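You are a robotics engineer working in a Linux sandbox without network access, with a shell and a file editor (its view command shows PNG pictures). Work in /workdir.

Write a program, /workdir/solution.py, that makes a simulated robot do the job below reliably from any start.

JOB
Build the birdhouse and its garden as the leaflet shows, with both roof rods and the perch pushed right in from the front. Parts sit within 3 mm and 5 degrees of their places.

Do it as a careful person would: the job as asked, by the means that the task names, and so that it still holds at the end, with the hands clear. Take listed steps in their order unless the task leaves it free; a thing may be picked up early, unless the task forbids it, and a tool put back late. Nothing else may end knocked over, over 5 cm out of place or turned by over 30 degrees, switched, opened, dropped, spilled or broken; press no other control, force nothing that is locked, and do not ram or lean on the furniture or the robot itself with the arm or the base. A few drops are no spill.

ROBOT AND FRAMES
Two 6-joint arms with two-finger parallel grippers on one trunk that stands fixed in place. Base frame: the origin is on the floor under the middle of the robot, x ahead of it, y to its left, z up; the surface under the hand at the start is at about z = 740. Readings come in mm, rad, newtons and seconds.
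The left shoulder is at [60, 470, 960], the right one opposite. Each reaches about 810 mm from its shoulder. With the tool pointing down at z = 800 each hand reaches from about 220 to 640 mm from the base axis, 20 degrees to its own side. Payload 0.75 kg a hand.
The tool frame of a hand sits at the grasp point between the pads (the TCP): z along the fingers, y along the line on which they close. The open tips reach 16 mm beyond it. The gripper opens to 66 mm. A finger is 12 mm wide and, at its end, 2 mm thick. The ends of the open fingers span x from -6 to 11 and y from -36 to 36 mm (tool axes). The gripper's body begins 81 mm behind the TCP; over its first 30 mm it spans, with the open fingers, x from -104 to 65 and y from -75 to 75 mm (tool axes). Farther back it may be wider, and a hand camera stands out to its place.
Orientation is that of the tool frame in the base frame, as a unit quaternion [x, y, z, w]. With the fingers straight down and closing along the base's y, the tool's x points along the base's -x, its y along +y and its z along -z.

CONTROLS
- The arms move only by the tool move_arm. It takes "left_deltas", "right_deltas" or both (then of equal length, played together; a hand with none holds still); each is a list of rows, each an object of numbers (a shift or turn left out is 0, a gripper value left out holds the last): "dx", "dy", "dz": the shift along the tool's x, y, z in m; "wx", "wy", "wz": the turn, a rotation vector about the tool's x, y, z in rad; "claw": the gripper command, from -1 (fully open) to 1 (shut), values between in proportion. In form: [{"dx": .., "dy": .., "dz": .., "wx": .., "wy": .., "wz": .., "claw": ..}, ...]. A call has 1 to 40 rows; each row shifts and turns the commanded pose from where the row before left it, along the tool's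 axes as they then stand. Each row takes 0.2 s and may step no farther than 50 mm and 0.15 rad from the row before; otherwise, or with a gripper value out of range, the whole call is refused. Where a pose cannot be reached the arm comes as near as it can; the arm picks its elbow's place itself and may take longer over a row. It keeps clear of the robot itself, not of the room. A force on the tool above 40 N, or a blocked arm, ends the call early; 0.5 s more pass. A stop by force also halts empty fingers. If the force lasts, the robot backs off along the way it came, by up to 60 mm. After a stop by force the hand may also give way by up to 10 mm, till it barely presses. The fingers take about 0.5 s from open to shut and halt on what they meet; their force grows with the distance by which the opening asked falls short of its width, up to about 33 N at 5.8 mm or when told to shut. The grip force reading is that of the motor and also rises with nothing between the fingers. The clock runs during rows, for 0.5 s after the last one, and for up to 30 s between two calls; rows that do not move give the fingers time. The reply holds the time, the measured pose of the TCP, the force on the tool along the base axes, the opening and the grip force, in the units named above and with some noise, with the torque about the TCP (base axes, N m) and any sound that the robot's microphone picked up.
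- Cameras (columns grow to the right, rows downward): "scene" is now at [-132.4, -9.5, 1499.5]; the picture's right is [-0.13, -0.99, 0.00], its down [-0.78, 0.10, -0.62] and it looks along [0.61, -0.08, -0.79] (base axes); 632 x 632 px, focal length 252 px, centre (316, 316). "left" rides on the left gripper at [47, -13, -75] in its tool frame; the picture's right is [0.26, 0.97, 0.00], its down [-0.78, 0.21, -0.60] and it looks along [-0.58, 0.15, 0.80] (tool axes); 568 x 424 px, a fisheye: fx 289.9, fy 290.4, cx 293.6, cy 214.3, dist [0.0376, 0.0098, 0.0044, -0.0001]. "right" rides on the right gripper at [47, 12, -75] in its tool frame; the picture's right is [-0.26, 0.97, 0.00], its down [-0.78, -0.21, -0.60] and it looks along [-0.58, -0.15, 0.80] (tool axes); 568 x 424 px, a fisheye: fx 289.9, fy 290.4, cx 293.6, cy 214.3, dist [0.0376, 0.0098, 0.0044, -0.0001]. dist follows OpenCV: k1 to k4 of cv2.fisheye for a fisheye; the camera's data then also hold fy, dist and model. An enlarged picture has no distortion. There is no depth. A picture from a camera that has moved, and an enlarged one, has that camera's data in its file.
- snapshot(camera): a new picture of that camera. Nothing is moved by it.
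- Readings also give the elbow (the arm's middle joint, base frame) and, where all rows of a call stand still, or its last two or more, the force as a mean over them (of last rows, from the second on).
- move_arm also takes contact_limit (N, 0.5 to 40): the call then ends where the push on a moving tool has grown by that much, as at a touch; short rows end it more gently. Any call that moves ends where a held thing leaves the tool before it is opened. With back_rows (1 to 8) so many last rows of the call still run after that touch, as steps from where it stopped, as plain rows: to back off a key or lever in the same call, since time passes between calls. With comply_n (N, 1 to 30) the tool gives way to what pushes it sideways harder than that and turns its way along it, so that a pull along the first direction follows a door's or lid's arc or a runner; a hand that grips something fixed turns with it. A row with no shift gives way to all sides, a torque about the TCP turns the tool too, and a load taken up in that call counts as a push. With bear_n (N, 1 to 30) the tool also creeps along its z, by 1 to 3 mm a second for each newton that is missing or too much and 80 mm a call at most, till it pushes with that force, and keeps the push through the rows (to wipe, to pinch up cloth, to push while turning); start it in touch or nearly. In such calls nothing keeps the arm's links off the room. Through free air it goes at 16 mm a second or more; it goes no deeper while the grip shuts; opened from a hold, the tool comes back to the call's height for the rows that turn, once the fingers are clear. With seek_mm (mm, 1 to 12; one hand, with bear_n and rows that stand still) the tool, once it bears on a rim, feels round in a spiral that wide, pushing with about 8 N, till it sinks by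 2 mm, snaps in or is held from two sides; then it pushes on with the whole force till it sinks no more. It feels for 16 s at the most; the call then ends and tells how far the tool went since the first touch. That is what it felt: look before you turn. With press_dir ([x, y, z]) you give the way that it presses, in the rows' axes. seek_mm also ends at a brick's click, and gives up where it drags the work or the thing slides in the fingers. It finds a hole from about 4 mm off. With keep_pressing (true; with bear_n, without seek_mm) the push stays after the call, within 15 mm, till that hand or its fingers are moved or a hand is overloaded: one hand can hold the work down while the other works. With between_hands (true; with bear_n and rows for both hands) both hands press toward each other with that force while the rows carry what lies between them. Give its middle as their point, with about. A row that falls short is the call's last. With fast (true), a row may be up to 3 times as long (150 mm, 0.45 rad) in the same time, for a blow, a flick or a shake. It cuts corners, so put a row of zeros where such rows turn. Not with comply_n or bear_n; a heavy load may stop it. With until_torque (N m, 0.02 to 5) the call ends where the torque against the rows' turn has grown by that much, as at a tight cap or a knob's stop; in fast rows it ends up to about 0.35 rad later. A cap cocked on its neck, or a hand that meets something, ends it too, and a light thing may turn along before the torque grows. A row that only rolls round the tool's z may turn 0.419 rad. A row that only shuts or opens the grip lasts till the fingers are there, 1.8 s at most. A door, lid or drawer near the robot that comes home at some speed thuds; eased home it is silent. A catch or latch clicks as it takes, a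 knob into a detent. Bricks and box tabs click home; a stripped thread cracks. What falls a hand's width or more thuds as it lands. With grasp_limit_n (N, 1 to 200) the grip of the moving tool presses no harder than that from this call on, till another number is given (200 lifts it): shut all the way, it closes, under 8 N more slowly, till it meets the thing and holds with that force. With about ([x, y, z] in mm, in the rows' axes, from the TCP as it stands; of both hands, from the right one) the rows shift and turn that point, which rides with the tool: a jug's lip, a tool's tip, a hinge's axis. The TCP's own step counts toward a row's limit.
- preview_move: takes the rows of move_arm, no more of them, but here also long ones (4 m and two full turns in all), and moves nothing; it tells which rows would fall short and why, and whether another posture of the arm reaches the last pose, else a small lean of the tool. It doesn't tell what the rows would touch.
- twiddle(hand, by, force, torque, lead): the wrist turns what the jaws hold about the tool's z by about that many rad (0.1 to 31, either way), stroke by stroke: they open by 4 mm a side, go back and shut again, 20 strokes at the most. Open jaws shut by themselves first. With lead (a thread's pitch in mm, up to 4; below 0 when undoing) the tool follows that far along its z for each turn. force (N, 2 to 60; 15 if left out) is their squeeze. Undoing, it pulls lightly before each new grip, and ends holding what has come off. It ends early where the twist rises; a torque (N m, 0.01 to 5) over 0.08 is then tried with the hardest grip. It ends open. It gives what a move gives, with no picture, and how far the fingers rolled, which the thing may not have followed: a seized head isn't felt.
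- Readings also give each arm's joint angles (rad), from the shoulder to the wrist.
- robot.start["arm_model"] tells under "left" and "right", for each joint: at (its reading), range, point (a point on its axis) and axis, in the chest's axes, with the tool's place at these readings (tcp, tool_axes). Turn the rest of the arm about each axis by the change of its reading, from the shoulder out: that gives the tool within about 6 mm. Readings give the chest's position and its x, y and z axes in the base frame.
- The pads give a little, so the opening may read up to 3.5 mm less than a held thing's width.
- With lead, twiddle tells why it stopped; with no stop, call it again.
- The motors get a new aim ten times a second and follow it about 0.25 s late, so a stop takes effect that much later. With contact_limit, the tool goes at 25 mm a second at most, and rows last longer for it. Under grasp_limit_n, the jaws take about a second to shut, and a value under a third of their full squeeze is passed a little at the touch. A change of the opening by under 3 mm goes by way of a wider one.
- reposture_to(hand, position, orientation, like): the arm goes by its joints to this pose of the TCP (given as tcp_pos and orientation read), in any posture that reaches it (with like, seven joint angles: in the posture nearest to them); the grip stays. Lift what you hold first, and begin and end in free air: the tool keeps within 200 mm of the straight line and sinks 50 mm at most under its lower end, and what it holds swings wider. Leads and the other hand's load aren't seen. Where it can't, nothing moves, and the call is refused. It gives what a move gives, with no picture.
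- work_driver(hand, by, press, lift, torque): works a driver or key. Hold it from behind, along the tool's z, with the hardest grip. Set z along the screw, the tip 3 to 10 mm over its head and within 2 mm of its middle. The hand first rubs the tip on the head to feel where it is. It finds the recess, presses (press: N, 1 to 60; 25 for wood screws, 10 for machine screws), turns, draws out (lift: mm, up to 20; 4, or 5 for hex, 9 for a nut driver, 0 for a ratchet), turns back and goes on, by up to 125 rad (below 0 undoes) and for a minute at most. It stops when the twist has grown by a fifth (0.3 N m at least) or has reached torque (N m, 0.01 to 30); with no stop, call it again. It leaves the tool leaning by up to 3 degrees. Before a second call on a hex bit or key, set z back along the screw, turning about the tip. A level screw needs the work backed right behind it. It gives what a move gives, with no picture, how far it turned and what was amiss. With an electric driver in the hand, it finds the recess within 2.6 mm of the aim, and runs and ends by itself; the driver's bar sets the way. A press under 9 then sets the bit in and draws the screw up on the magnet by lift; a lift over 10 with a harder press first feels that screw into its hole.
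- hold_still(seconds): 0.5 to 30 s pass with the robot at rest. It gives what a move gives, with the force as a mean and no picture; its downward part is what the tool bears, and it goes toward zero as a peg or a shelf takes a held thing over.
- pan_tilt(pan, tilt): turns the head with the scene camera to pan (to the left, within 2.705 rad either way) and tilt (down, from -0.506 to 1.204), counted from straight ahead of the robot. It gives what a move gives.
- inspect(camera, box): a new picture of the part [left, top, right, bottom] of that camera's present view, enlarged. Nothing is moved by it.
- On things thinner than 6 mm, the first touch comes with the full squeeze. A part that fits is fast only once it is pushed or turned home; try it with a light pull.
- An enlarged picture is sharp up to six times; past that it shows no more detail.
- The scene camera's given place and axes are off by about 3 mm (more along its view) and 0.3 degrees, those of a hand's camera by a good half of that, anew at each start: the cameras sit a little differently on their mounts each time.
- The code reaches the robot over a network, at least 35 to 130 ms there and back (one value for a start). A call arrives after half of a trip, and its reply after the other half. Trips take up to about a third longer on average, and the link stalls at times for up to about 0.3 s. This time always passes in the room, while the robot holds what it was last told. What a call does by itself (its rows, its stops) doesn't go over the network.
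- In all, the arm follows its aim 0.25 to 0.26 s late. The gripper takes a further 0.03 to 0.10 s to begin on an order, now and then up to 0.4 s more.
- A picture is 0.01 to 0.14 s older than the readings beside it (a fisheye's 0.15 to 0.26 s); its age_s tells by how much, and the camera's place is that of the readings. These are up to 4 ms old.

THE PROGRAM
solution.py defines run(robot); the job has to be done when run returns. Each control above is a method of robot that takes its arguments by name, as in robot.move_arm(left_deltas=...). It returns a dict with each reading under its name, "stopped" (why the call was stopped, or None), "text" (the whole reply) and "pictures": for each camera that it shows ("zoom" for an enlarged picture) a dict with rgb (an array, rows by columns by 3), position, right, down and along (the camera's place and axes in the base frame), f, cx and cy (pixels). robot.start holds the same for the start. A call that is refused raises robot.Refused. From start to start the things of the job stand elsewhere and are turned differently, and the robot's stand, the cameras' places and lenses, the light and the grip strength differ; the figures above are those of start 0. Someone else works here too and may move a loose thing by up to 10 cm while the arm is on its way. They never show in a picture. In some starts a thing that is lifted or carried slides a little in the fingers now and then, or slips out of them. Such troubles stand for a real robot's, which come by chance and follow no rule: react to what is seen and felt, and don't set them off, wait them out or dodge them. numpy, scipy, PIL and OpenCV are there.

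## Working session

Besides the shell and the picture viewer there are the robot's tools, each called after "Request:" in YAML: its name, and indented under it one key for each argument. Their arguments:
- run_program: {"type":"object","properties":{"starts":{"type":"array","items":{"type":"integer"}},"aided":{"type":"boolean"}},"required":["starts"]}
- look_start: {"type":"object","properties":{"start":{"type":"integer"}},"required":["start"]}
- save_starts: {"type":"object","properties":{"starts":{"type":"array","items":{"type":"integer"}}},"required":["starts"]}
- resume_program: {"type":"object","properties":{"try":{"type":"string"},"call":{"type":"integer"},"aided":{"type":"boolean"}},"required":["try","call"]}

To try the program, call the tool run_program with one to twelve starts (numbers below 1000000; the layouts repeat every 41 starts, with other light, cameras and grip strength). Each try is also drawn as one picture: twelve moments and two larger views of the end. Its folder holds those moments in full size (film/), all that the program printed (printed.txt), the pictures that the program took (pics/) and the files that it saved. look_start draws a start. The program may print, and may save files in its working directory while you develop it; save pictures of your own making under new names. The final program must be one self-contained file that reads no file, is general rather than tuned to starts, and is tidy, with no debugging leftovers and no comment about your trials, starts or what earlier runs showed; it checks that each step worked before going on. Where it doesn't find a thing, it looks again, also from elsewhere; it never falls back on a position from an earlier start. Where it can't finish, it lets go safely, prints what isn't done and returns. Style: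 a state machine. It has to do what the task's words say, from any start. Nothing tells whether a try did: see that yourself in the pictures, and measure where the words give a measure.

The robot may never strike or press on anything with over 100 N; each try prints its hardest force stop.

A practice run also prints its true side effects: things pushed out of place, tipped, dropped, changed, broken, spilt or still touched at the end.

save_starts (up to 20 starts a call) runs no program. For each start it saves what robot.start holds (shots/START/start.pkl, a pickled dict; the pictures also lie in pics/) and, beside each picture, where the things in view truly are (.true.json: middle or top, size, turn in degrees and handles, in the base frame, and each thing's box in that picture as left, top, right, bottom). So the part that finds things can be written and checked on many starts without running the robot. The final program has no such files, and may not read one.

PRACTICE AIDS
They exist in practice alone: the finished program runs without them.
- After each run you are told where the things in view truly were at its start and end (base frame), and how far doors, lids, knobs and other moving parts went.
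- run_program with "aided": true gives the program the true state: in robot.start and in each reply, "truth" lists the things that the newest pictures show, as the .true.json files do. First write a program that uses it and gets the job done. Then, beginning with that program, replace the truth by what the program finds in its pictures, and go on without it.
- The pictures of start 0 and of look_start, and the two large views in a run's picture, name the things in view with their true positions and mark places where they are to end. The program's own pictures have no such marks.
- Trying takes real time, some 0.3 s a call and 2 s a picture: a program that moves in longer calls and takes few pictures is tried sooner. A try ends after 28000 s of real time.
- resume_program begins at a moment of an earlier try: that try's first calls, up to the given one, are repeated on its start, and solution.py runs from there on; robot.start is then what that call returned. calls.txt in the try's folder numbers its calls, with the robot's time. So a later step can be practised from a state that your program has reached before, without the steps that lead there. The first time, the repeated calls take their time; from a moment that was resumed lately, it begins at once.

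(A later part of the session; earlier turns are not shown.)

```bash
cd /workdir && cat src/h_hands.py src/g_eyes.py
```

```text
# ---------------------------------------------------------------- handling

PECKS = 9
# For each push home: how far beyond the seat it aims, its speed and its stir.
PUSHES = [(2.5, 6, 0), (5, 3, 2), (8, 3, 4), (12, 4, 5), (14, 4, 6)]


class Bench:
    """The two arms and their eyes: the skills that the job is made of."""

    def __init__(self, robot):
        self.world = World()
        self.arms = left, right = Arm(robot, "left"), Arm(robot, "right")
        left.other, right.other = right, left
        self.world.links += [*left.limbs, *left.fingers, *right.limbs, *right.fingers]
        self.eyes = Eyes(robot, self.world)
        self.floor = self.world["floor"]

    def travel(self, arm, joints):
        """Takes an arm through free air to a posture."""
        if np.abs(joints - arm.joints).max() > 0.02:
            arm.follow(arm.paced(route(self.world, arm, joints), 36))

    def stand_aside(self, arm):
        """Draws an arm in and swings it out of the scene camera's view of the table."""
        self.travel(arm, np.array([0.45 * arm.sign, -0.45, 1.95, 0, 1.45, 0]))

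    def watch(self, arm, postures=()):
        """Sets an idle arm aside with its camera on the house, clear of the other arm in these postures."""
        ghosts = [ghost for joints in postures for ghost in arm.other.ghosts(joints)]
        joints = vantage(self.world, arm, place_of(self.floor.pose, (0, 10, 60)), 400, 1.8 * arm.sign, 0.5, more=ghosts)
        if np.abs(joints - arm.joints).max() > 0.15 or room(self.world, arm, arm.joints[None], ghosts)[0] < 10:
            self.travel(arm, joints)
        if arm.held is None and arm.gap < WIDEST - 5:
            arm.grip(WIDEST)

    def scout(self, arm, spot, distance):
        """Views of a spot on the table from a hand's side and from the head."""
        target, azimuth = np.r_[spot[:2], TABLE_Z + 40], RANDOM.uniform(1.7, 2.3) * arm.sign
        self.stand_aside(arm.other)
        self.travel(arm, vantage(self.world, arm, target, distance, azimuth, RANDOM.uniform(0.75, 1.1)))
        arm.grip(WIDEST)
        return [self.eyes.view(arm.camera, [target], 0.6 * distance), self.eyes.overview()]

    def calibrate(self, arm):
        """Looks at the things on an arm's side in several postures, from high up at first."""
        far, near = ("wall holder", "garden holder") if arm.sign > 0 else ("roof holder", "rod rest")
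        views = [("floor", 400, 1.0, 0), (far, 380, 1.1, 0.8), (near, 290, 1.4, -1.5), ("floor", 280, 1.1, 2.2)]
        for name, distance, elevation, roll in views[len(arm.sightings):]:
            base = self.world[name]
            points = extent_of(*self.world.group(base))
            x, y, _ = arm.shoulder[:3, 3] - points.mean(0)
            self.travel(arm, vantage(self.world, arm, points.mean(0), distance, np.arctan2(y, x), elevation, roll))
            self.eyes.look(base, base, points, [arm], 40)

    def examine(self, arm, part):
        """Looks at a thing that a hand is about to grip, with the base that it stands on or near."""
        if part is arm.other.held:
            return self.eyes.look(part, None, extent_of(part), self.arms)
        bases = [self.world[name] for name in BASES if self.world[name].known]
        distances = [base.shape.distance(carry(inverse(base.pose), [part.middle]))[0] for base in bases]
        base = part.parent or (bases[np.argmin(distances)] if min(distances) < 60 else None)
        return self.eyes.look(part, base, extent_of(part), [arm], 15 if base is None else 45)

    def close_in(self, plan):
        """Brings the fingers to their place at a thing, looking as often as is needed."""
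        arm, part = plan.arm, plan.part

        def pads_to_go():
            return place_of(part.pose @ plan.grip, PAD) - place_of(arm.hand.pose, PAD)

        def surprise():
            expected = pads_to_go()
            self.examine(arm, part)
            log("  surprise", pads_to_go() - expected)  #DBG
            if norm(pads_to_go() - expected) > 20:
                raise Setback(f"the {part.name} has moved")
            return norm(pads_to_go() - expected)

        if plan.opening < arm.gap - 3:
            arm.grip(plan.opening)
        self.travel(arm, arm.solve(part.pose @ plan.grip @ shift(z=-STANDOFF), plan.flip))
        if abs(plan.opening - arm.gap) > 0.7:
            arm.grip(plan.opening)
        narrow = plan.opening - plan.width < 5
        if surprise() > (1.5 if narrow else 3):
            arm.glide(part.pose @ plan.grip @ shift(z=-14 if narrow else -32))
            surprise()
        tool = part.pose @ plan.grip
        arm.way_back = tool @ shift(z=-STANDOFF)
        if narrow:
            for aside in (0, 1.3, -1.3, 2.6, -2.6):
                arm.settle(tool @ shift(0, aside, -9), 1, 2)
                arm.glide(tool @ shift(0, aside, 0.5), speed=4, gain=0)
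                if pads_to_go() @ tool[:3, 2] < 2.5:
                    break
        else:
            arm.settle(tool @ shift(z=-18 if part.shape.axis.any() else -28), min((plan.opening - plan.width) / 5, 2.2))
            arm.settle(tool, 1.3)
        if norm(pads_to_go()) > 3.7:
            raise Setback(f"the fingers are held up short of the {part.name}")
        log("closed in", part.name, pads_to_go())  #DBG

    def grasp(self, plan):
        """Shuts the fingers on a thing and checks its width."""
        self.close_in(plan)
        plan.arm.grip(0)
        log("gripped", plan.part.name, plan.arm.gap)  #DBG
        if not plan.width - 4 < plan.arm.gap < plan.width + 2.5:
            raise Setback(f"the fingers missed the {plan.part.name}")

    def push(self, plan):
        """Slides a part over the table with the shut fingertips."""
        self.close_in(plan)
        plan.arm.way_back = None
        plan.arm.glide(pose(plan.slide) @ plan.part.pose @ plan.grip, speed=7, gain=0)
        self.let_go(plan.arm, plan.opening)

    def take(self, plan):
        """Grips a part; the pads square it up between them."""
        arm, part = plan.arm, plan.part
        self.grasp(plan)
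        offset = step_of(about(-PAD, inverse(arm.hand.pose) @ part.pose @ plan.grip)) * (1, 0, 1, 0, 1, 0)
        part.parent, part.local = arm.hand, about(PAD, nudge(offset)) @ inverse(plan.grip)
        arm.held, arm.way_back = part, None

    def lift(self, arm):
        """Raises the held part, slowly till it is out of its holder."""
        start = arm.hand.pose
        arm.glide(shift(z=14) @ start, speed=6, gain=0)
        arm.glide(shift(z=LIFT) @ start)

    def hand_over(self, giving, held_out, taking):
        """Holds a part out to the other hand and lets go once that has it."""
        self.travel(giving.arm, held_out)
        self.take(taking)
        giving.arm.held = None
        self.let_go(giving.arm, giving.opening)
        self.watch(giving.arm)

    def bring(self, arm, seat, twin, flip):
        """Carries the held part to where it hovers before its seat."""
        arm.held.local = arm.held.local @ inverse(twin)
        joints = arm.solve(seat.pose_at([seat.hover, 0]) @ inverse(arm.held.local), flip)
        self.watch(arm.other, joints)
        self.travel(arm, joints[0])

    def oversee(self, part, seat):
        """Looks at a part and its seat with all cameras that have them in view."""
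        points = np.vstack([extent_of(part), carry(seat.pose_at(0), part.shape.corners)])
        arms = [arm for arm in self.arms if arm.held is part or arm.camera.faces(part.middle)]
        self.eyes.look(part, seat.base, points, arms, max(60 - part.shape.radius, 15))
        log("  miss", seat.name, np.array(seat.miss(part.pose)) / (1, 1, DEG), step_of(inverse(seat.pose_at(0)) @ part.pose) / np.repeat([1, DEG], 3), "pad", place_of(inverse(part.local), PAD))  #DBG

    def insert(self, arm, seat):
        """Pecks the held part through each narrow place of its way in, then pushes it home."""
        part, tries, hold, level = arm.held, Counter(), arm.held.local, seat.way[2] < 0.5

        def tool(depth):
            return seat.pose_at(depth) @ inverse(part.local)

        def miss():
            return seat.miss(part.pose)

        def look():
            self.oversee(part, seat)
            slide = step_of(about(-PAD, part.local @ inverse(hold)))
            if miss().out > seat.gates[0] + 2 and (norm(slide[:3]) > 5 or norm(slide[3:]) > 7 * DEG):
                raise Setback(f"the {part.name} has slid in the fingers")
            return part.middle

        def line_up(depth, tolerance):
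            for _ in range(3):
                out, aside, turned_by = miss()
                if abs(out - depth) > 2.2 or aside > tolerance or turned_by > 1.2 * tolerance * DEG:
                    arm.glide(tool(depth), speed=14 if out > depth + 20 else 7, gain=0.5)

        seen_at = look()
        if miss().out > seat.gates[0] and miss().aside > 4:
            line_up(max(miss().out, seat.hover - 6), 4)
        while tries[None] < len(PUSHES):
            gate = next((gate for gate in seat.gates if miss().out > gate - 1.7), None)
            tries[gate] += 1
            if gate is None:
                beyond, speed, stir = PUSHES[tries[None] - 1]
                arm.press(tool(-beyond), seat.way, speed, stir)
            elif tries[gate] > PECKS:
                raise Setback(f"the {part.name} does not go in")
            elif level and tries[gate] % 2 == 0 and miss().aside < 2:
                arm.press(tool(gate - 8 - tries[gate]), seat.way, 3, 2)
            else:
                if tries[gate] > 1:
                    back = gate + (8 if level else 3) - miss().out
                    arm.glide(pose(seat.way * back) @ arm.hand.pose, speed=7, gain=0)
                if tries[gate] > 1 or miss().out > gate + 1:
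                    line_up(gate + 3, 2)
                    if tries[gate] > 1 or norm(part.middle - seen_at) > 24:
                        seen_at = look()
                    line_up(gate + 3, 0.7)
                arm.press(tool(gate - (7 if level else 5)), seat.way, 4)
            log("  peck", gate, tries[gate], np.array(miss()) / (1, 1, DEG))  #DBG
            if gate is None or level:
                seen_at = look()
                if miss().out < 0.9:
                    return

    def withdraw(self, arm, seat):
        """Draws the held part back along its way in, if it is there; tells whether it comes."""
        part = arm.held
        for stride in (14, 25, 50, 100):
            out, aside, _ = seat.miss(part.pose)
            if aside > 30 or out > seat.hover - 3:
                break
            poses = seat.pose_at(np.linspace(out, min(out + stride, seat.hover), 5))
            arm.glide(*(poses[1:] @ inverse(poses[0]) @ arm.hand.pose), speed=7, gain=0)
            if out < seat.gates[0] - 3:
                self.oversee(part, seat)
                if seat.miss(part.pose).out < out + 4:
                    return False
        return True

    def let_go(self, arm, gap, base=None):
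        """Takes the push off, opens the fingers to a gap and draws them back."""
        if arm.held is not None:
            arm.held.attach(base)
            arm.held = None
        arm.follow(arm.joints[None], 0, comply_n=30)
        arm.grip(gap)
        arm.way_back = arm.hand.pose @ shift(z=-STANDOFF)
        self.back_off(arm)

    def set_down(self, arm):
        """Lays the held part on a free place of the table."""
        self.travel(arm, plan_setting_down(self.world, arm))
        self.let_go(arm, arm.gap + 10)

    def back_off(self, arm):
        """Draws the fingers back the way they came, if they are at a thing."""
        goal, arm.way_back = arm.way_back, None
        if goal is not None:
            arm.glide(goal)

    def drag(self, plan):
        """Slides the floor along a way, looking every few centimetres how it follows."""
        arm, floor = plan.arm, self.floor
        self.grasp(plan)
        arm.way_back = None
        for piece in np.array_split(plan.slide, (len(plan.slide) + 2) // 3):
            hold = flattened(inverse(floor.pose) @ arm.hand.pose @ inverse(plan.grip)) @ plan.grip
            arm.glide(*(piece @ hold), speed=10, gain=0)
            lag = (piece[-1] @ hold - arm.hand.pose)[:2, 3]
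            if 4 < norm(lag) < 18:
                arm.glide(shift(*lag) @ piece[-1] @ hold, speed=10, gain=0)
            floor.local = floor.pose @ flattened(inverse(floor.pose) @ arm.hand.pose @ inverse(hold))
            self.eyes.look(floor, floor, extent_of(floor), [arm])
            log("  dragged", floor.pose[:2, 3], heading(floor.pose) / DEG, "off", step_of(inverse(piece[-1]) @ floor.pose) / np.repeat([1, DEG], 3))  #DBG
            if arm.gap < plan.width - 4:
                raise Setback("the floor slipped from the fingers")
        self.let_go(arm, plan.opening)
# ---------------------------------------------------------------- looking

BASES = ["floor", *STOCK]
POSE_SLACK = np.array([0.12, 0.12, 0.12, 6])
# The turns after which a thing looks nearly the same.
LOOK_ALIKES = {"floor": [turn(Z, np.pi)], "perch": [about((0, -20, 0), turn(Z, np.pi))]}


def restore(places):
    for body, local in places.items():
        body.local = local


def agreement(things):
    """The share of these things' edges that the last fit found."""
    return sum(thing.seen * thing.match for thing in things) / (sum(thing.seen for thing in things) + 3)


def play_of(thing):
    """How far a thing may have moved since it was last seen."""
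    if thing.name in BASES:
        return flat_doubt(2, 1)
    if thing.parent is None:
        return doubt(2.5, 5, thing.shape.middle)
    if thing.parent.name in BASES:
        return doubt(1 + thing.shape.axis * (0, 2, 0), 2 if thing.shape.axis.any() else (2.5, 1, 1))
    to_thing = adjoint(inverse(thing.local))
    return to_thing @ doubt((2, 1, 2), (1.5, 4, 1.5), PAD) @ to_thing.T


def stances(body):
    """The poses, but for place and heading, in which a thing may rest on the table."""
    upright = shift(z=[TABLE_Z - body.shape.low[2]])
    if body.name in BASES:
        return upright
    return np.concatenate([lying(body.shape)] + [upright] * 2 * (KINDS[body.shape] is TULIP))


def propped(body, most_tilt):
    """Stances of a part that are tilted at random, with their lowest point on the table, on a base or on the house."""
    count = 2000
    frames = (turn(X, RANDOM.uniform(0, most_tilt * DEG, count)) @ turn(Z, RANDOM.uniform(-np.pi, np.pi, count))
              @ RANDOM.choice(stances(body), count))
    levels = np.where(RANDOM.random(count) < most_tilt / 300, RANDOM.uniform(20, 150, count),
                      RANDOM.choice([0, 0, 0, 10, 15, 18], count))
    return shift(z=TABLE_Z + levels - carry(frames, probes(body.shape))[..., 2].min(1)) @ frames


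class Eyes:
    """Keeps the world's model in step with what the three cameras show."""

    def __init__(self, robot, world):
        self.robot, self.world = robot, world
        picture = robot.start["pictures"]["scene"]
        self.scene = Camera("scene", picture, None, picture_pose(picture))

    def view(self, camera, points, margin=12):
        """An enlarged picture of the region around these points."""
        reply = self.robot.inspect(camera=camera.name, box=camera.box(points, margin))
        return View(reply["pictures"]["zoom"], camera)

    def overview(self):
        return self.view(self.scene, [(x, y, TABLE_Z) for x in (230, 800) for y in (-470, 560)])

    def look(self, thing, base, points, arms=(), margin=15):
        """Fits a thing, a base near it and the arms' hands to new pictures of these points."""
        views = [self.view(self.scene, points, margin + 25)] + [self.view(arm.camera, points, margin) for arm in arms]
        around = [] if base is None else [other for other in self.world.group(base) if other is not thing]
        doubts = {} if base is None else {base: play_of(base)}
        doubts.update({arm.hand: arm.hand_doubt() for arm in arms})
        doubts[thing] = play_of(thing)
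        sought = list(doubts)
        doubts.update({other: doubt(0.35, (0.6 if other.shape.axis.any() else 2.2, 0.4, 0.4))
                       for other in around if other is not base})
        before, best = {body: body.local for body in doubts}, (0.4, None)
        alike = LOOK_ALIKES.get(thing.name, []) if thing.parent is None and thing is not base else []
        for widen, (index, twist) in itertools.product((1, 3, 7), enumerate([np.eye(4), *alike])):
            if index == 0 and best[0] > 0.72:
                break
            thing.local = thing.local @ twist
            fit(self.world, views, [thing] + around,
                {body: covariance * (widen ** 2 if body in sought else 1) for body, covariance in doubts.items()})
            merit = min(agreement([thing]), agreement([thing] + around)) - 0.012 * widen
            if merit > best[0]:
                best = (merit, {body: (body.local, body.covariance) for body in sought})
                for other in around:
                    other.sighted = other.pose if other.match > 0.55 or other.seen < 30 else None
            restore(before)
        if best[1] is None:
            raise Unseen(thing)
        for body, (local, covariance) in best[1].items():
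            body.local, body.covariance = local, covariance
        for arm in arms:
            arm.learn()

    def plausible(self, body, poses):
        """Which poses have the thing over the table: in a usual place, or neither in the air nor inside another."""
        middles = place_of(poses, body.shape.middle)
        gaps = clearance(body.shape, poses, [thing for thing in self.world.known() if body not in thing.chain()], False)
        resting = middles[:, 2] < place_of(stances(body), body.shape.middle)[:, 2].max() + 4
        sunk = (carry(poses, probes(body.shape))[..., 2].min(1) < TABLE_Z - 3) | (gaps < -2.5)
        at_home = (norm(middles[:, None] - place_of(self.world.homes_of(body), body.shape.middle)) < 10).any(1)
        return ((resting | (gaps < 5)) & ~sunk | at_home) & self.world.over_table(middles)

    def leads(self, body, view, most_tilt):
        """The poses of a thing that suit the colours in a view best, and its usual places near them."""
        search, homes = Search(self.world, view, body, self.world.group(body)), self.world.homes_of(body)
        resting = stances(body) if body.name in BASES else propped(body, most_tilt)
        guesses = np.concatenate([homes, search.guesses(resting, 4000 + 200 * most_tilt)])
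        guesses = guesses[self.plausible(body, guesses)][:2500 + 30 * most_tilt]
        spread = doubt(np.array([1, 1, most_tilt / 180]) * body.shape.radius / 10, (most_tilt / 10, most_tilt / 10, 10))
        leads = search.best(guesses, spread, 6 + most_tilt // 15) if len(guesses) else []
        log("find", body.name, [(int(a), round(float(c), 2), f[:3, 3].round().tolist(), int(heading(f) / DEG)) for a, c, f in leads[:3]])  #DBG
        frames = []
        for gain, share, frame in leads:
            new = not any(np.allclose(frame, other, 0, POSE_SLACK) for other in frames)
            if new and gain > 0.6 * leads[0][0] and share > 0.25:
                frames.append(frame)
        twins = [frame @ twist for frame in frames[:1] for twist in LOOK_ALIKES.get(body.name, [])]
        return [home for home in homes if any(norm(place_of(home - frame, body.shape.middle)) < 30 for frame in frames)
                ] + frames + twins

    def find(self, body, views):
        """Seeks a thing anywhere in the views by its colours, then tries the best places by its edges in close-ups."""
        note("find", self, body, views)  #DBG
        before, is_base = (body.parent, body.local), body.name in BASES
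        body.parent, body.local = None, np.eye(4)
        things = self.world.group(body)
        nominal = {thing: thing.local for thing in things}
        doubts = {thing: play_of(thing) for thing in things}
        best, close_ups, aim = (0.5, None, nominal), None, np.zeros(3)
        may_lean = not is_base and (len(views) > 1 or body.name in LOOSE)
        for most_tilt, view in itertools.product((0, 90) if may_lean else (0,), views):
            for frame in self.leads(body, view, most_tilt) if best[0] < 0.75 else []:
                restore({**nominal, body: frame})
                if norm(body.middle - aim) > 30:
                    if best[0] > 0.7:
                        continue
                    close_ups, aim = [self.view(each.camera, extent_of(*things), 25) for each in views], body.middle
                ray = unit(body.middle - view.camera.pose[:3, 3])
                depth = np.r_[ray @ frame[:3, :3] * most_tilt / 6, 0, 0, 0]
                doubts[body] = (flat_doubt(body.shape.radius / 25, 3) if is_base
                                else 2 * play_of(body) + np.outer(depth, depth))
                fit(self.world, close_ups, things, doubts)
                frames = pose(np.outer([0] if is_base else [0, -3, 3, -6, 6, -9, 9], ray)) @ body.pose
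                frames = frames[self.plausible(body, frames)]
                if agreement(things) > best[0] and len(frames):
                    best = (agreement(things), close_ups[0], {**nominal, body: frames[0]})
        restore(best[2])
        if best[1] is None:
            body.parent, body.local = before
        else:  #DBG
            log("found", body.name, body.middle, heading(body.pose) / DEG, best[0])  #DBG
        return best[1]

    def find_table(self, view):
        """Finds the table's edges and the leaflet, which stands square to them."""
        world, xs, ys = self.world, np.arange(190, 860, 3), np.arange(-750, 750, 3)
        pixels = view.pixels(carry(inverse(self.scene.pose), shift(xs[:, None], ys, TABLE_Z)[..., :3, 3]))
        cloth, paper = view.likeness(pixels, CLOTH) - view.likeness(pixels, ROBOT), view.likeness(pixels, PRINT) - 0.45
        near = np.argmin(np.cumsum(cloth[:, np.abs(ys) < 350].mean(1) - 0.3)[xs < 420])
        far = max(np.argmin(np.cumsum(paper[:, np.abs(ys) < 150].mean(1))[:-6]), near + 80)
        middle = np.argmax(np.convolve(paper[far + 1:far + 6].mean(0) - (np.abs(ys) > 360), np.ones(140), "same"))
        shown = view.inside(pixels[near:far])
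        covered = np.cumsum((cloth[near:far] * shown).sum(0) / (shown.sum(0) + 1) - 0.15)
        world.near_edge, world.far_edge = xs[near], xs[far] - 3
        world.right_edge, world.left_edge = min(ys[np.argmin(covered)], -400), max(ys[np.argmax(covered)], 400)
        world["leaflet"].local = shift(world.far_edge, ys[middle], TABLE_Z)
        fit(world, [view], [world["leaflet"]], {world["leaflet"]: doubt((3, 25, 0), (0, 1, 0.5))})
        log("table", xs[near], xs[far], ys[middle], world.right_edge, world.left_edge)  #DBG

    def survey(self):
        """Finds the table's edges, the floor and the holders, and levels the scene camera on them."""
        world, view = self.world, self.overview()
        self.find_table(view)
        close_ups = [close_up for name in BASES if (close_up := self.find(world[name], [view]))]
        if len(close_ups) < 3:
            raise Setback("the kit is not to be seen")
        things = [thing for thing in world.known() if thing.name != "leaflet"]
        to_camera = adjoint(inverse(self.scene.pose) @ pose(extent_of(*things).mean(0)))
        doubts = {self.scene: to_camera @ doubt((0, 0, 4), (0.3, 0.3, 0)) @ to_camera.T}
        fit(world, close_ups, things, {**doubts, **{thing: play_of(thing) for thing in things}})

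    def confirms(self, body, view):
        """Whether a view shows a thing where it is thought to be, or too little of it to tell."""
        things, local = self.world.group(body), body.local
        note("quiet", True)  #DBG
        fit(self.world, [view], things, {body: play_of(body) / 4})
        note("quiet", False)  #DBG
        moved, body.local = norm((body.local - local)[:3, 3]), local
        seen = sum(thing.seen for thing in things)
        if not (seen < 6 or (agreement(things) > 0.45 * seen / (seen + 3) and moved < 4)):  #DBG
            log("review doubts", body.name, seen, agreement(things), moved)  #DBG
        return seen < 6 or (agreement(things) > 0.45 * seen / (seen + 3) and moved < 4)

    def review(self):
        """Checks that the loose things are where they were, in a close-up if in doubt, and seeks those that are not."""
        view = self.overview()
        for body in [thing for thing in self.world.things.values() if thing.parent is None and thing.name != "leaflet"]:
            if body.known and self.confirms(body, view):
                continue
            if not body.known or not self.confirms(body, self.view(self.scene, extent_of(body), 25)):
                self.find(body, [view])
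```

```bash
cd /workdir && cat src/c_world.py src/b_shapes.py
```

```text
# Each holder's load: name, shape and place in the holder.
STOCK = {
    "wall holder": [("plain gable", "plain gable", shift(0, 81, 15)),
                    ("entrance gable", "entrance gable", shift(0, 27, 15)),
                    ("second wall", "wall", shift(0, -27, 15)),
                    ("first wall", "wall", shift(0, -81, 15))],
    "roof holder": [("ridge", "ridge", shift(0, 54, 5)),
                    ("first roof panel", "roof", shift(0, 0, 47)),
                    ("second roof panel", "roof", shift(0, -54, 47))],
    "rod rest": [("first rod", "rod", shift(-45, -50, 25)),
                 ("second rod", "rod", shift(0, -50, 25)),
                 ("perch", "perch", shift(45, 15.5, 25))],
    "garden holder": [("first fence", "fence", shift(0, -75, 15)),
                      ("second fence", "fence", shift(0, -25, 15)),
                      ("pink tulip", "pink tulip", shift(0, 25, 15)),
                      ("yellow tulip", "yellow tulip", shift(0, 75, 15))],
}
# These parts may start out of their holders.
LOOSE = ("perch", "pink tulip", "yellow tulip")


class World:
    """All bodies, as far as their places are known."""

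    def __init__(self):
        self.things = {name: Body(name, SHAPES[name]) for name in ["floor", *STOCK, "leaflet"]}
        for holder, load in STOCK.items():
            for name, shape, place in load:
                self.things[name] = Body(name, SHAPES[shape], *(() if name in LOOSE else (self[holder], place)))
        self.homes = [(SHAPES[shape], self[holder], place)
                      for holder, load in STOCK.items() for _, shape, place in load]
        self.trunk = [Body(name, SHAPES[name], None, shift(y=y))
                      for name, y in (("deck", 0), ("mast", 0), ("shoulder", 470), ("shoulder", -470))]
        self.links = list(self.trunk)
        self.near_edge, self.far_edge, self.right_edge, self.left_edge = 190, 760, -700, 700

    def __getitem__(self, name):
        return self.things[name]

    def known(self):
        return [thing for thing in self.things.values() if thing.known]

    def obstacles(self, *without):
        """All that an arm has to keep clear of, but for the other arm."""
        return [thing for thing in self.known() if thing not in without] + self.trunk

    def group(self, body):
        """The things that move with a body."""
        return [thing for thing in self.things.values() if body in thing.chain()]

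    def homes_of(self, part):
        """The poses that a part of this shape has in the holders and in the house, but for those that are taken."""
        homes = [base.pose @ place for shape, base, place in self.homes if shape is part.shape and base.known]
        taken = [other.middle for other in self.known() if other.shape is part.shape and other is not part]
        free = [home for home in homes if all(norm(place_of(home, part.shape.middle) - spot) > 10 for spot in taken)]
        return np.reshape(free, (-1, 4, 4))

    def over_table(self, points, margin=0):
        """Which points lie over the table, by a margin; it reaches a little beyond the leaflet at the far edge."""
        x, y = points[..., 0], points[..., 1]
        inward = [x - self.near_edge, self.far_edge + 180 - x, y - self.right_edge, self.left_edge - y]
        return np.minimum.reduce(inward) > margin

    def cast(self, eye, rays, without=()):
        """Distance and colour of what each ray meets first."""
        with np.errstate(divide="ignore"):
            depth = np.where(rays[:, 2] < -0.01, (TABLE_Z - eye[2]) / rays[:, 2], 1e5)
        colour = np.where(self.over_table(eye + rays * depth[:, None]), CLOTH, NOTHING)
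        for body in self.known() + self.links:
            if body in without:
                continue
            frame = body.pose
            way = place_of(frame, body.shape.middle) - eye
            clear = way @ way - body.shape.radius ** 2
            near = np.nonzero(rays @ way > (np.sqrt(clear) if clear > 0 else -np.inf))[0]
            if len(near):
                reach, paint = body.shape.cast((eye - frame[:3, 3]) @ frame[:3, :3], rays[near] @ frame[:3, :3])
                first = reach < depth[near]
                depth[near[first]], colour[near[first]] = reach[first], paint[first]
        return depth, colour
# ---------------------------------------------------------------- shapes

(NOTHING, ROBOT, CLOTH, LAWN, BURNT, BIRCH, OAK, TEAL, RED, WHITE,
 YELLOW, BLUE, PINK, LEAF, PRINT) = range(15)
UPRIGHT = pose(rotation=np.c_[X, Z, -Y])


def rectangle(x, y, width, height):
    return np.array([(-1, -1), (1, -1), (1, 1), (-1, 1)]) * (width / 2, height / 2) + (x, y)


def circle(x, y, radius, corners=16):
    angles = np.arange(corners) * 2 * np.pi / corners
    return np.c_[np.cos(angles), np.sin(angles)] * radius / np.cos(np.pi / corners) ** 0.6 + (x, y)


def diamond(x, y, width, height):
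    return np.array([(1, 0), (0, 1), (-1, 0), (0, -1)]) * (width / 2, height / 2) + (x, y)


def mirrored(half):
    """A whole outline from its right half, given from the bottom up."""
    half = np.array(half, float)
    return np.vstack([half, half[::-1] * (-1, 1)])


class Solid:
    """An anticlockwise outline with holes, drawn out along its frame's z, maybe to another outline."""

    FINE = 5

    def __init__(self, outline, low, high, face, rim=None, holes=(), frame=np.eye(4), top=None):
        outline = np.array(outline, float)
        top = outline if top is None else np.array(top, float)
        holes = [np.array(hole, float)[::-1] for hole in holes]
        self.loops = [[outline] + holes, [top] + holes]
        self.levels = (low, high)
        self.face, self.rim, self.frame = face, face if rim is None else rim, frame

    def rings(self):
        """Each loop's lower and upper corners in the shape's frame."""
        for pair in zip(*self.loops):
            yield [carry(self.frame, np.c_[loop, np.full(len(loop), z)]) for loop, z in zip(pair, self.levels)]

    def distance(self, points):
        """Signed distance, with the wider of the two outlines for both."""
        local = carry(inverse(self.frame), points)
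        loops = max(self.loops, key=lambda loops: np.ptp(loops[0], axis=0).prod())
        low, high = loops[0].min(0) - 2, loops[0].max(0) + 2
        fine = self.FINE if np.max(high - low) < 150 else 2
        inside = np.zeros(((high - low) * fine + 2).astype(int)[::-1], np.uint8)
        cv2.fillPoly(inside, [np.round((loop - low) * fine).astype(np.int32) for loop in loops], 1)
        field = (cv2.distanceTransform(1 - inside, cv2.DIST_L2, 5) - cv2.distanceTransform(inside, cv2.DIST_L2, 5))
        near = np.clip(local[:, :2], low, high)
        cell = np.round((near - low) * fine).astype(int)
        across = field[cell[:, 1], cell[:, 0]] / fine + norm(local[:, :2] - near)
        along = np.maximum(self.levels[0] - local[:, 2], local[:, 2] - self.levels[1])
        return np.where((across > 0) & (along > 0), np.hypot(across, along), np.maximum(across, along))


def block(x, y, z, colour, **more):
    """A box from three (low, high) ranges."""
    return Solid(rectangle(np.mean(x), np.mean(y), np.ptp(x), np.ptp(y)), *z, colour, **more)


def turned(profile, frame=np.eye(4)):
    """Solids of revolution from rows of (low z, its radius, high z, its radius, colour)."""
    return [Solid(circle(0, 0, r0), z0, z1, colour, frame=frame, top=circle(0, 0, r1))
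            for z0, r0, z1, r1, colour in profile]


def board(outline, colour, holes=()):
    """An upright 6 mm board with burnt edges."""
    return Solid(outline, -3, 3, colour, BURNT, holes, UPRIGHT)


def tab(x, width):
    """A tenon under a board, chamfered at its end."""
    return [Solid(rectangle(x, 0, width, 6), -7, 0, BIRCH),
            Solid(rectangle(x, 0, width - 2, 4), -8.5, -7, BIRCH, top=rectangle(x, 0, width, 6))]


def within(loops, points):
    """Which points of the plane lie inside the outline and outside its holes."""
    a = np.vstack(loops)
    b = np.vstack([np.roll(loop, -1, 0) for loop in loops])
    x, y = points[:, :1], points[:, 1:2]
    slope = (b[:, 0] - a[:, 0]) / (b[:, 1] - a[:, 1] + 1e-12)
    return (((a[:, 1] > y) != (b[:, 1] > y)) & (x < a[:, 0] + (y - a[:, 1]) * slope)).sum(1) % 2 == 1


class Shape:
    """A rigid set of solids with what seeing and planning need of it; a turned shape has an axis."""

    def __init__(self, solids, spacing=2.5, axis=np.zeros(3)):
        self.solids, self.axis = solids, axis
        quads, colours, edges = [], [], []
        for solid in solids:
            up = solid.frame[:3, 2]
            for low, high in solid.rings():
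                low_next, high_next = np.roll(low, -1, 0), np.roll(high, -1, 0)
                out = unit(np.cross(high_next - low, high - low_next))
                quads += list(np.stack([low, low_next, high_next, high], 1))
                colours += [solid.rim] * len(low)
                for i in range(len(low)):
                    edges += [(low[i], low_next[i], out[i], -up, solid.rim != solid.face),
                              (high[i], high_next[i], out[i], up, solid.rim != solid.face),
                              (low[i], high[i], out[i], out[i - 1], False)]
        self.quads, self.quad_colours = np.array(quads), np.array(colours)
        self.quad_normals = unit(np.cross(self.quads[:, 2] - self.quads[:, 0], self.quads[:, 3] - self.quads[:, 1]))
        self.low, self.high = self.quads.min((0, 1)), self.quads.max((0, 1))
        self.middle, self.radius = (self.low + self.high) / 2, norm(self.high - self.low) / 2
        self.corners = np.array(list(itertools.product(*zip(self.low, self.high))))
        start, end, first, second, contrast = (np.array(column) for column in zip(*edges))
        counts = np.maximum(np.round(norm(end - start) / spacing), 1).astype(int)
        which = np.repeat(np.arange(len(counts)), counts)
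        share = np.concatenate([(np.arange(count) + 0.5) / count for count in counts])
        self.edge_points = start[which] + share[:, None] * (end - start)[which]
        self.edge_steps = ((end - start) / counts[:, None])[which]
        self.edge_normals = np.stack([first, second], 1)[which]
        self.edge_contrast = contrast[which]
        self.field = self.patches = None

    def outline_points(self, spacing):
        """Points on the edges, about so far apart."""
        cells = np.floor(self.edge_points / spacing + 0.001)
        order = np.argsort(-norm((self.edge_points - self.middle) / (self.high - self.low)))
        return self.edge_points[order[np.unique(cells[order], axis=0, return_index=True)[1]]]

    def skin(self):
        """Evenly spread points of the surface: places, normals, colours and the area of each."""
        if self.patches is None:
            extent = self.high - self.low
            pitch = np.sqrt((extent * np.roll(extent, 1)).sum() / 260)
            found = []
            for axis, sign in itertools.product(range(3), (-1, 1)):
                area = np.prod(extent) / extent[axis]
                count = int(area / pitch ** 2) + 1
                share = np.insert(np.c_[(np.arange(count) + 0.5) / count, (np.arange(count) * 0.618034 + 0.3) % 1],
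                                  axis, 0.5, axis=1)
                eye = self.middle + sign * 20000 * np.eye(3)[axis]
                rays = unit(self.low + share * extent - eye)
                depth, colour = self.cast(eye, rays)
                hit = np.isfinite(depth)
                found.append((eye + rays[hit] * depth[hit, None], -rays[hit], colour[hit],
                              np.full(hit.sum(), area / count)))
            self.patches = [np.concatenate(column) for column in zip(*found)]
        return self.patches

    def cast(self, eye, rays):
        """Distance and colour of the first surface along each ray from one eye."""
        depth, colour = np.full(len(rays), np.inf), np.full(len(rays), NOTHING)
        first, second = (self.low - eye) / (rays + 1e-12), (self.high - eye) / (rays + 1e-12)
        near = np.nonzero(np.maximum(np.minimum(first, second).max(1), 0) <= np.maximum(first, second).min(1))[0]
        if not len(near):
            return depth, colour
        rays = rays[near]
        facing = ((self.quads[:, 0] - eye) * self.quad_normals).sum(1) < 0
        quads, normals = self.quads[facing] - eye, self.quad_normals[facing]
        sides = np.cross(quads, np.roll(quads, -1, 1))
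        quad, ray = np.nonzero((sides.reshape(-1, 3) @ rays.T <= 0).reshape(len(quads), 4, len(rays)).all(1))
        hits = [(ray, (quads[quad, 0] * normals[quad]).sum(1) / ((rays[ray] * normals[quad]).sum(1) - 1e-12),
                 self.quad_colours[facing][quad])]
        for solid in self.solids:
            start = (eye - solid.frame[:3, 3]) @ solid.frame[:3, :3]
            if not solid.levels[0] <= start[2] <= solid.levels[1]:
                side = int(start[2] > solid.levels[1])
                ways = rays @ solid.frame[:3, :3]
                reach = (solid.levels[side] - start[2]) / (ways[:, 2] + 1e-12)
                spots = start[:2] + ways[:, :2] * reach[:, None]
                outline = solid.loops[side][0]
                ray = np.nonzero((reach > 0) & (spots > outline.min(0)).all(1) & (spots < outline.max(0)).all(1))[0]
                if len(ray):
                    ray = ray[within(solid.loops[side], spots[ray])]
                    hits.append((ray, reach[ray], np.full(len(ray), solid.face)))
        ray, reach, paint = (np.concatenate(column) for column in zip(*hits))
        order = np.argsort(-reach)
        order = order[reach[order] > 0]
        depth[near[ray[order]]], colour[near[ray[order]]] = reach[order], paint[order]
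        return depth, colour

    def distance(self, points):
        """Signed distance of points; only roughly where it is over 12 mm."""
        if self.field is None:
            pitch = max(1.0, self.radius / 60)
            grid = np.meshgrid(*[np.arange(a - 14, b + 14 + pitch, pitch) for a, b in zip(self.low, self.high)],
                               indexing="ij")
            nodes = np.stack(grid, -1).reshape(-1, 3)
            values = np.min([solid.distance(nodes) for solid in self.solids], 0)
            self.field = (pitch, values.reshape(grid[0].shape).astype(np.float32))
        pitch, values = self.field
        result = norm(np.maximum(np.abs(points - self.middle) - (self.high - self.low) / 2, 0))
        near = result < 12
        result[near] = ndimage.map_coordinates(values, ((points[near] - self.low + 14) / pitch).T, order=1)
        return result


class Body:
    """A rigid thing: its pose within its parent and the covariance of that pose."""

    def __init__(self, name, shape=None, parent=None, local=None):
        self.name, self.shape, self.parent, self.local = name, shape, parent, local
        self.covariance = np.zeros((6, 6))
        self.seen, self.match, self.sighted = 0.0, 0.0, None
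        self.freedom = np.r_[1, 1, 1, np.ones(3) if shape is None else 1 - shape.axis]

    @property
    def pose(self):
        return self.local if self.parent is None else self.parent.pose @ self.local

    @property
    def known(self):
        return all(link.local is not None for link in self.chain())

    @property
    def middle(self):
        return place_of(self.pose, self.shape.middle)

    def chain(self):
        return [self] + ([] if self.parent is None else self.parent.chain())

    def put(self, frame):
        self.local = frame if self.parent is None else inverse(self.parent.pose) @ frame

    def attach(self, parent):
        """Makes the body ride with another from now on, or with none."""
        frame, self.parent = self.pose, parent
        self.put(frame)


def extent_of(*bodies):
    """The corners of the bodies' bounding boxes."""
    return np.vstack([carry(body.pose, body.shape.corners) for body in bodies])


# ---------------------------------------------------------------- the kit

PITCH = 40 * DEG
APEX = 92 + 55 * np.tan(PITCH)
FRONT_Y, BACK_Y, HOUSE_Y = -17.0, 77.0, 30.0
FLOOR_THICKNESS = 18.0
EYE_HEIGHT = 9.7


def slope(side):
    """The frame at the foot of a gable's lug: z out of the roof, y to the back."""
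    return shift(z=APEX) @ turn(Y, side * PITCH) @ shift(x=side * 47)


def gable_shape(entrance):
    holes = [circle(0, 80, 16, 28), circle(0, 44, 4.15)] if entrance else []
    solids = [board(mirrored([(55, 0), (55, 92), (4.2, 134.6), (3.3, 120)]), BIRCH, holes)]
    for side in (-1, 1):
        solids += tab(28 * side, 22)
        solids.append(Solid(rectangle(0, 8, 20, 16), -3, 3, BIRCH, holes=[circle(0, EYE_HEIGHT, 3.55)],
                            frame=slope(side) @ UPRIGHT))
        solids.append(Solid(circle(0, EYE_HEIGHT, 4, 6), -2.98, 2.98, BURNT, holes=[circle(0, EYE_HEIGHT, 3.5)],
                            frame=slope(side) @ UPRIGHT))
        solids.append(Solid(rectangle(0, 0, 20, 6), 16, 20, BIRCH, frame=slope(side), top=rectangle(0, 0, 14, 3)))
    if entrance:
        solids.append(Solid(mirrored([(14, 32), (24, 60), (24, 94), (12, 106)]), 3, 9, YELLOW, BURNT, holes, UPRIGHT))
    return Shape(solids)


def fence_shape():
    half = [(30, 0), (30, 30), (24, 38), (18, 30), (18, 26), (14, 26), (14, 30), (8, 38), (2, 30), (2, 26)]
    return Shape([board(mirrored(half), WHITE, [rectangle(x, 14, 4, 12) for x in (-16, 0, 16)])] + tab(0, 30), 2)


def floor_shape():
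    holes = []
    for side in (-1, 1):
        holes += [rectangle(28 * side, FRONT_Y, 22.3, 6.3), rectangle(28 * side, BACK_Y, 22.3, 6.3),
                  rectangle(52 * side, HOUSE_Y, 6.3, 44.3), rectangle(48 * side, -93, 30.3, 6.3),
                  circle(60 * side, -58, 4.15)]
    return Shape([Solid(rectangle(0, 0, 170, 210), -9, 0, LAWN, BURNT, holes),
                  Solid(rectangle(0, 0, 170, 210), -FLOOR_THICKNESS, -9, BURNT)], 3.5)


def rest_shape():
    solids = [block((-65, 65), (-60, 60), (0, 10), OAK)]
    for x, y, gap in [(x, y, 3.5) for x in (-45, 0) for y in (-42, 50)] + [(45, -16, 7), (45, 8, 7)]:
        fork = mirrored([(15, 10), (15, 28), (gap, 28), (gap, 25.4 - gap)])
        solids.append(Solid(fork, -4, 4, OAK, frame=shift(x, y) @ UPRIGHT))
    return Shape(solids, 4)


def holder_shape(depth, width, height, holes=()):
    pits = [Solid(circle(0, y, 4.15), height - 1, height + 0.02, BURNT) for y in holes]
    return Shape([block((-depth / 2, depth / 2), (-width / 2, width / 2), (0, height), OAK), *pits], 5)


def tulip_shape(colour):
    return Shape(turned([(-8, 3, -6.7, 4, BIRCH), (-6.7, 4, 0, 4, BIRCH), (0, 7.8, 6.3, 4, LEAF), (6.3, 4, 24, 4, LEAF),
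                         (24, 6, 31, 11, colour), (31, 11, 43, 11, colour), (43, 11, 46, 8, colour)]), 1.5, Z)


LYING = turn(X, -np.pi / 2)
SHAPES = {
    "floor": floor_shape(),
    "plain gable": gable_shape(False),
    "entrance gable": gable_shape(True),
    "wall": Shape([board(rectangle(0, 45.5, 87, 91), TEAL, [diamond(0, 60, 22, 28)])] + tab(0, 44)),
    "ridge": Shape([board(mirrored([(42.8, 0), (43.7, 12.3), (50.3, 12.3), (51.2, 0), (65, 0), (65, 42), (55, 52)]),
                          WHITE, [diamond(x, 42, 10.5, 12) for x in (-26, 0, 26)])]),
    "roof": Shape([board(rectangle(0, 0, 130, 84), RED, [rectangle(x, 0, 6.6, 20.8) for x in (-47, 47)])]),
    "rod": Shape(turned([(-20, 5.6, -18.5, 7, YELLOW), (-18.5, 7, 0, 7, YELLOW),
                         (0, 3, 126.5, 3, OAK), (126.5, 3, 128, 2, OAK)], LYING), 2, Y),
    "perch": Shape(turned([(-40, 5.1, -38.5, 6.5, BLUE), (-38.5, 6.5, 0, 6.5, BLUE),
                           (0, 4, 14.5, 4, OAK), (14.5, 4, 16, 3, OAK)], LYING), 1.5, Y),
    "fence": fence_shape(),
    "pink tulip": tulip_shape(PINK),
    "yellow tulip": tulip_shape(YELLOW),
    "wall holder": holder_shape(150, 210, 15),
    "roof holder": holder_shape(160, 160, 19),
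    "garden holder": holder_shape(60, 200, 15, (25, 75)),
    "rod rest": rest_shape(),
    "leaflet": Shape([block((0, 4), (-210, 210), (0, 297), PRINT, frame=turn(Y, 28 * DEG))], 10),
}


def lying(shape):
    """The poses, but for place and heading, in which a part lies on the table."""
    angles = [84 * DEG] if shape.axis[2] else [0] if shape.axis[1] else [np.pi / 2, -np.pi / 2]
    frames = turn(X, angles) @ pose(-shape.middle)
    return shift(z=TABLE_Z - carry(frames, shape.edge_points)[..., 2].min(1)) @ frames
```

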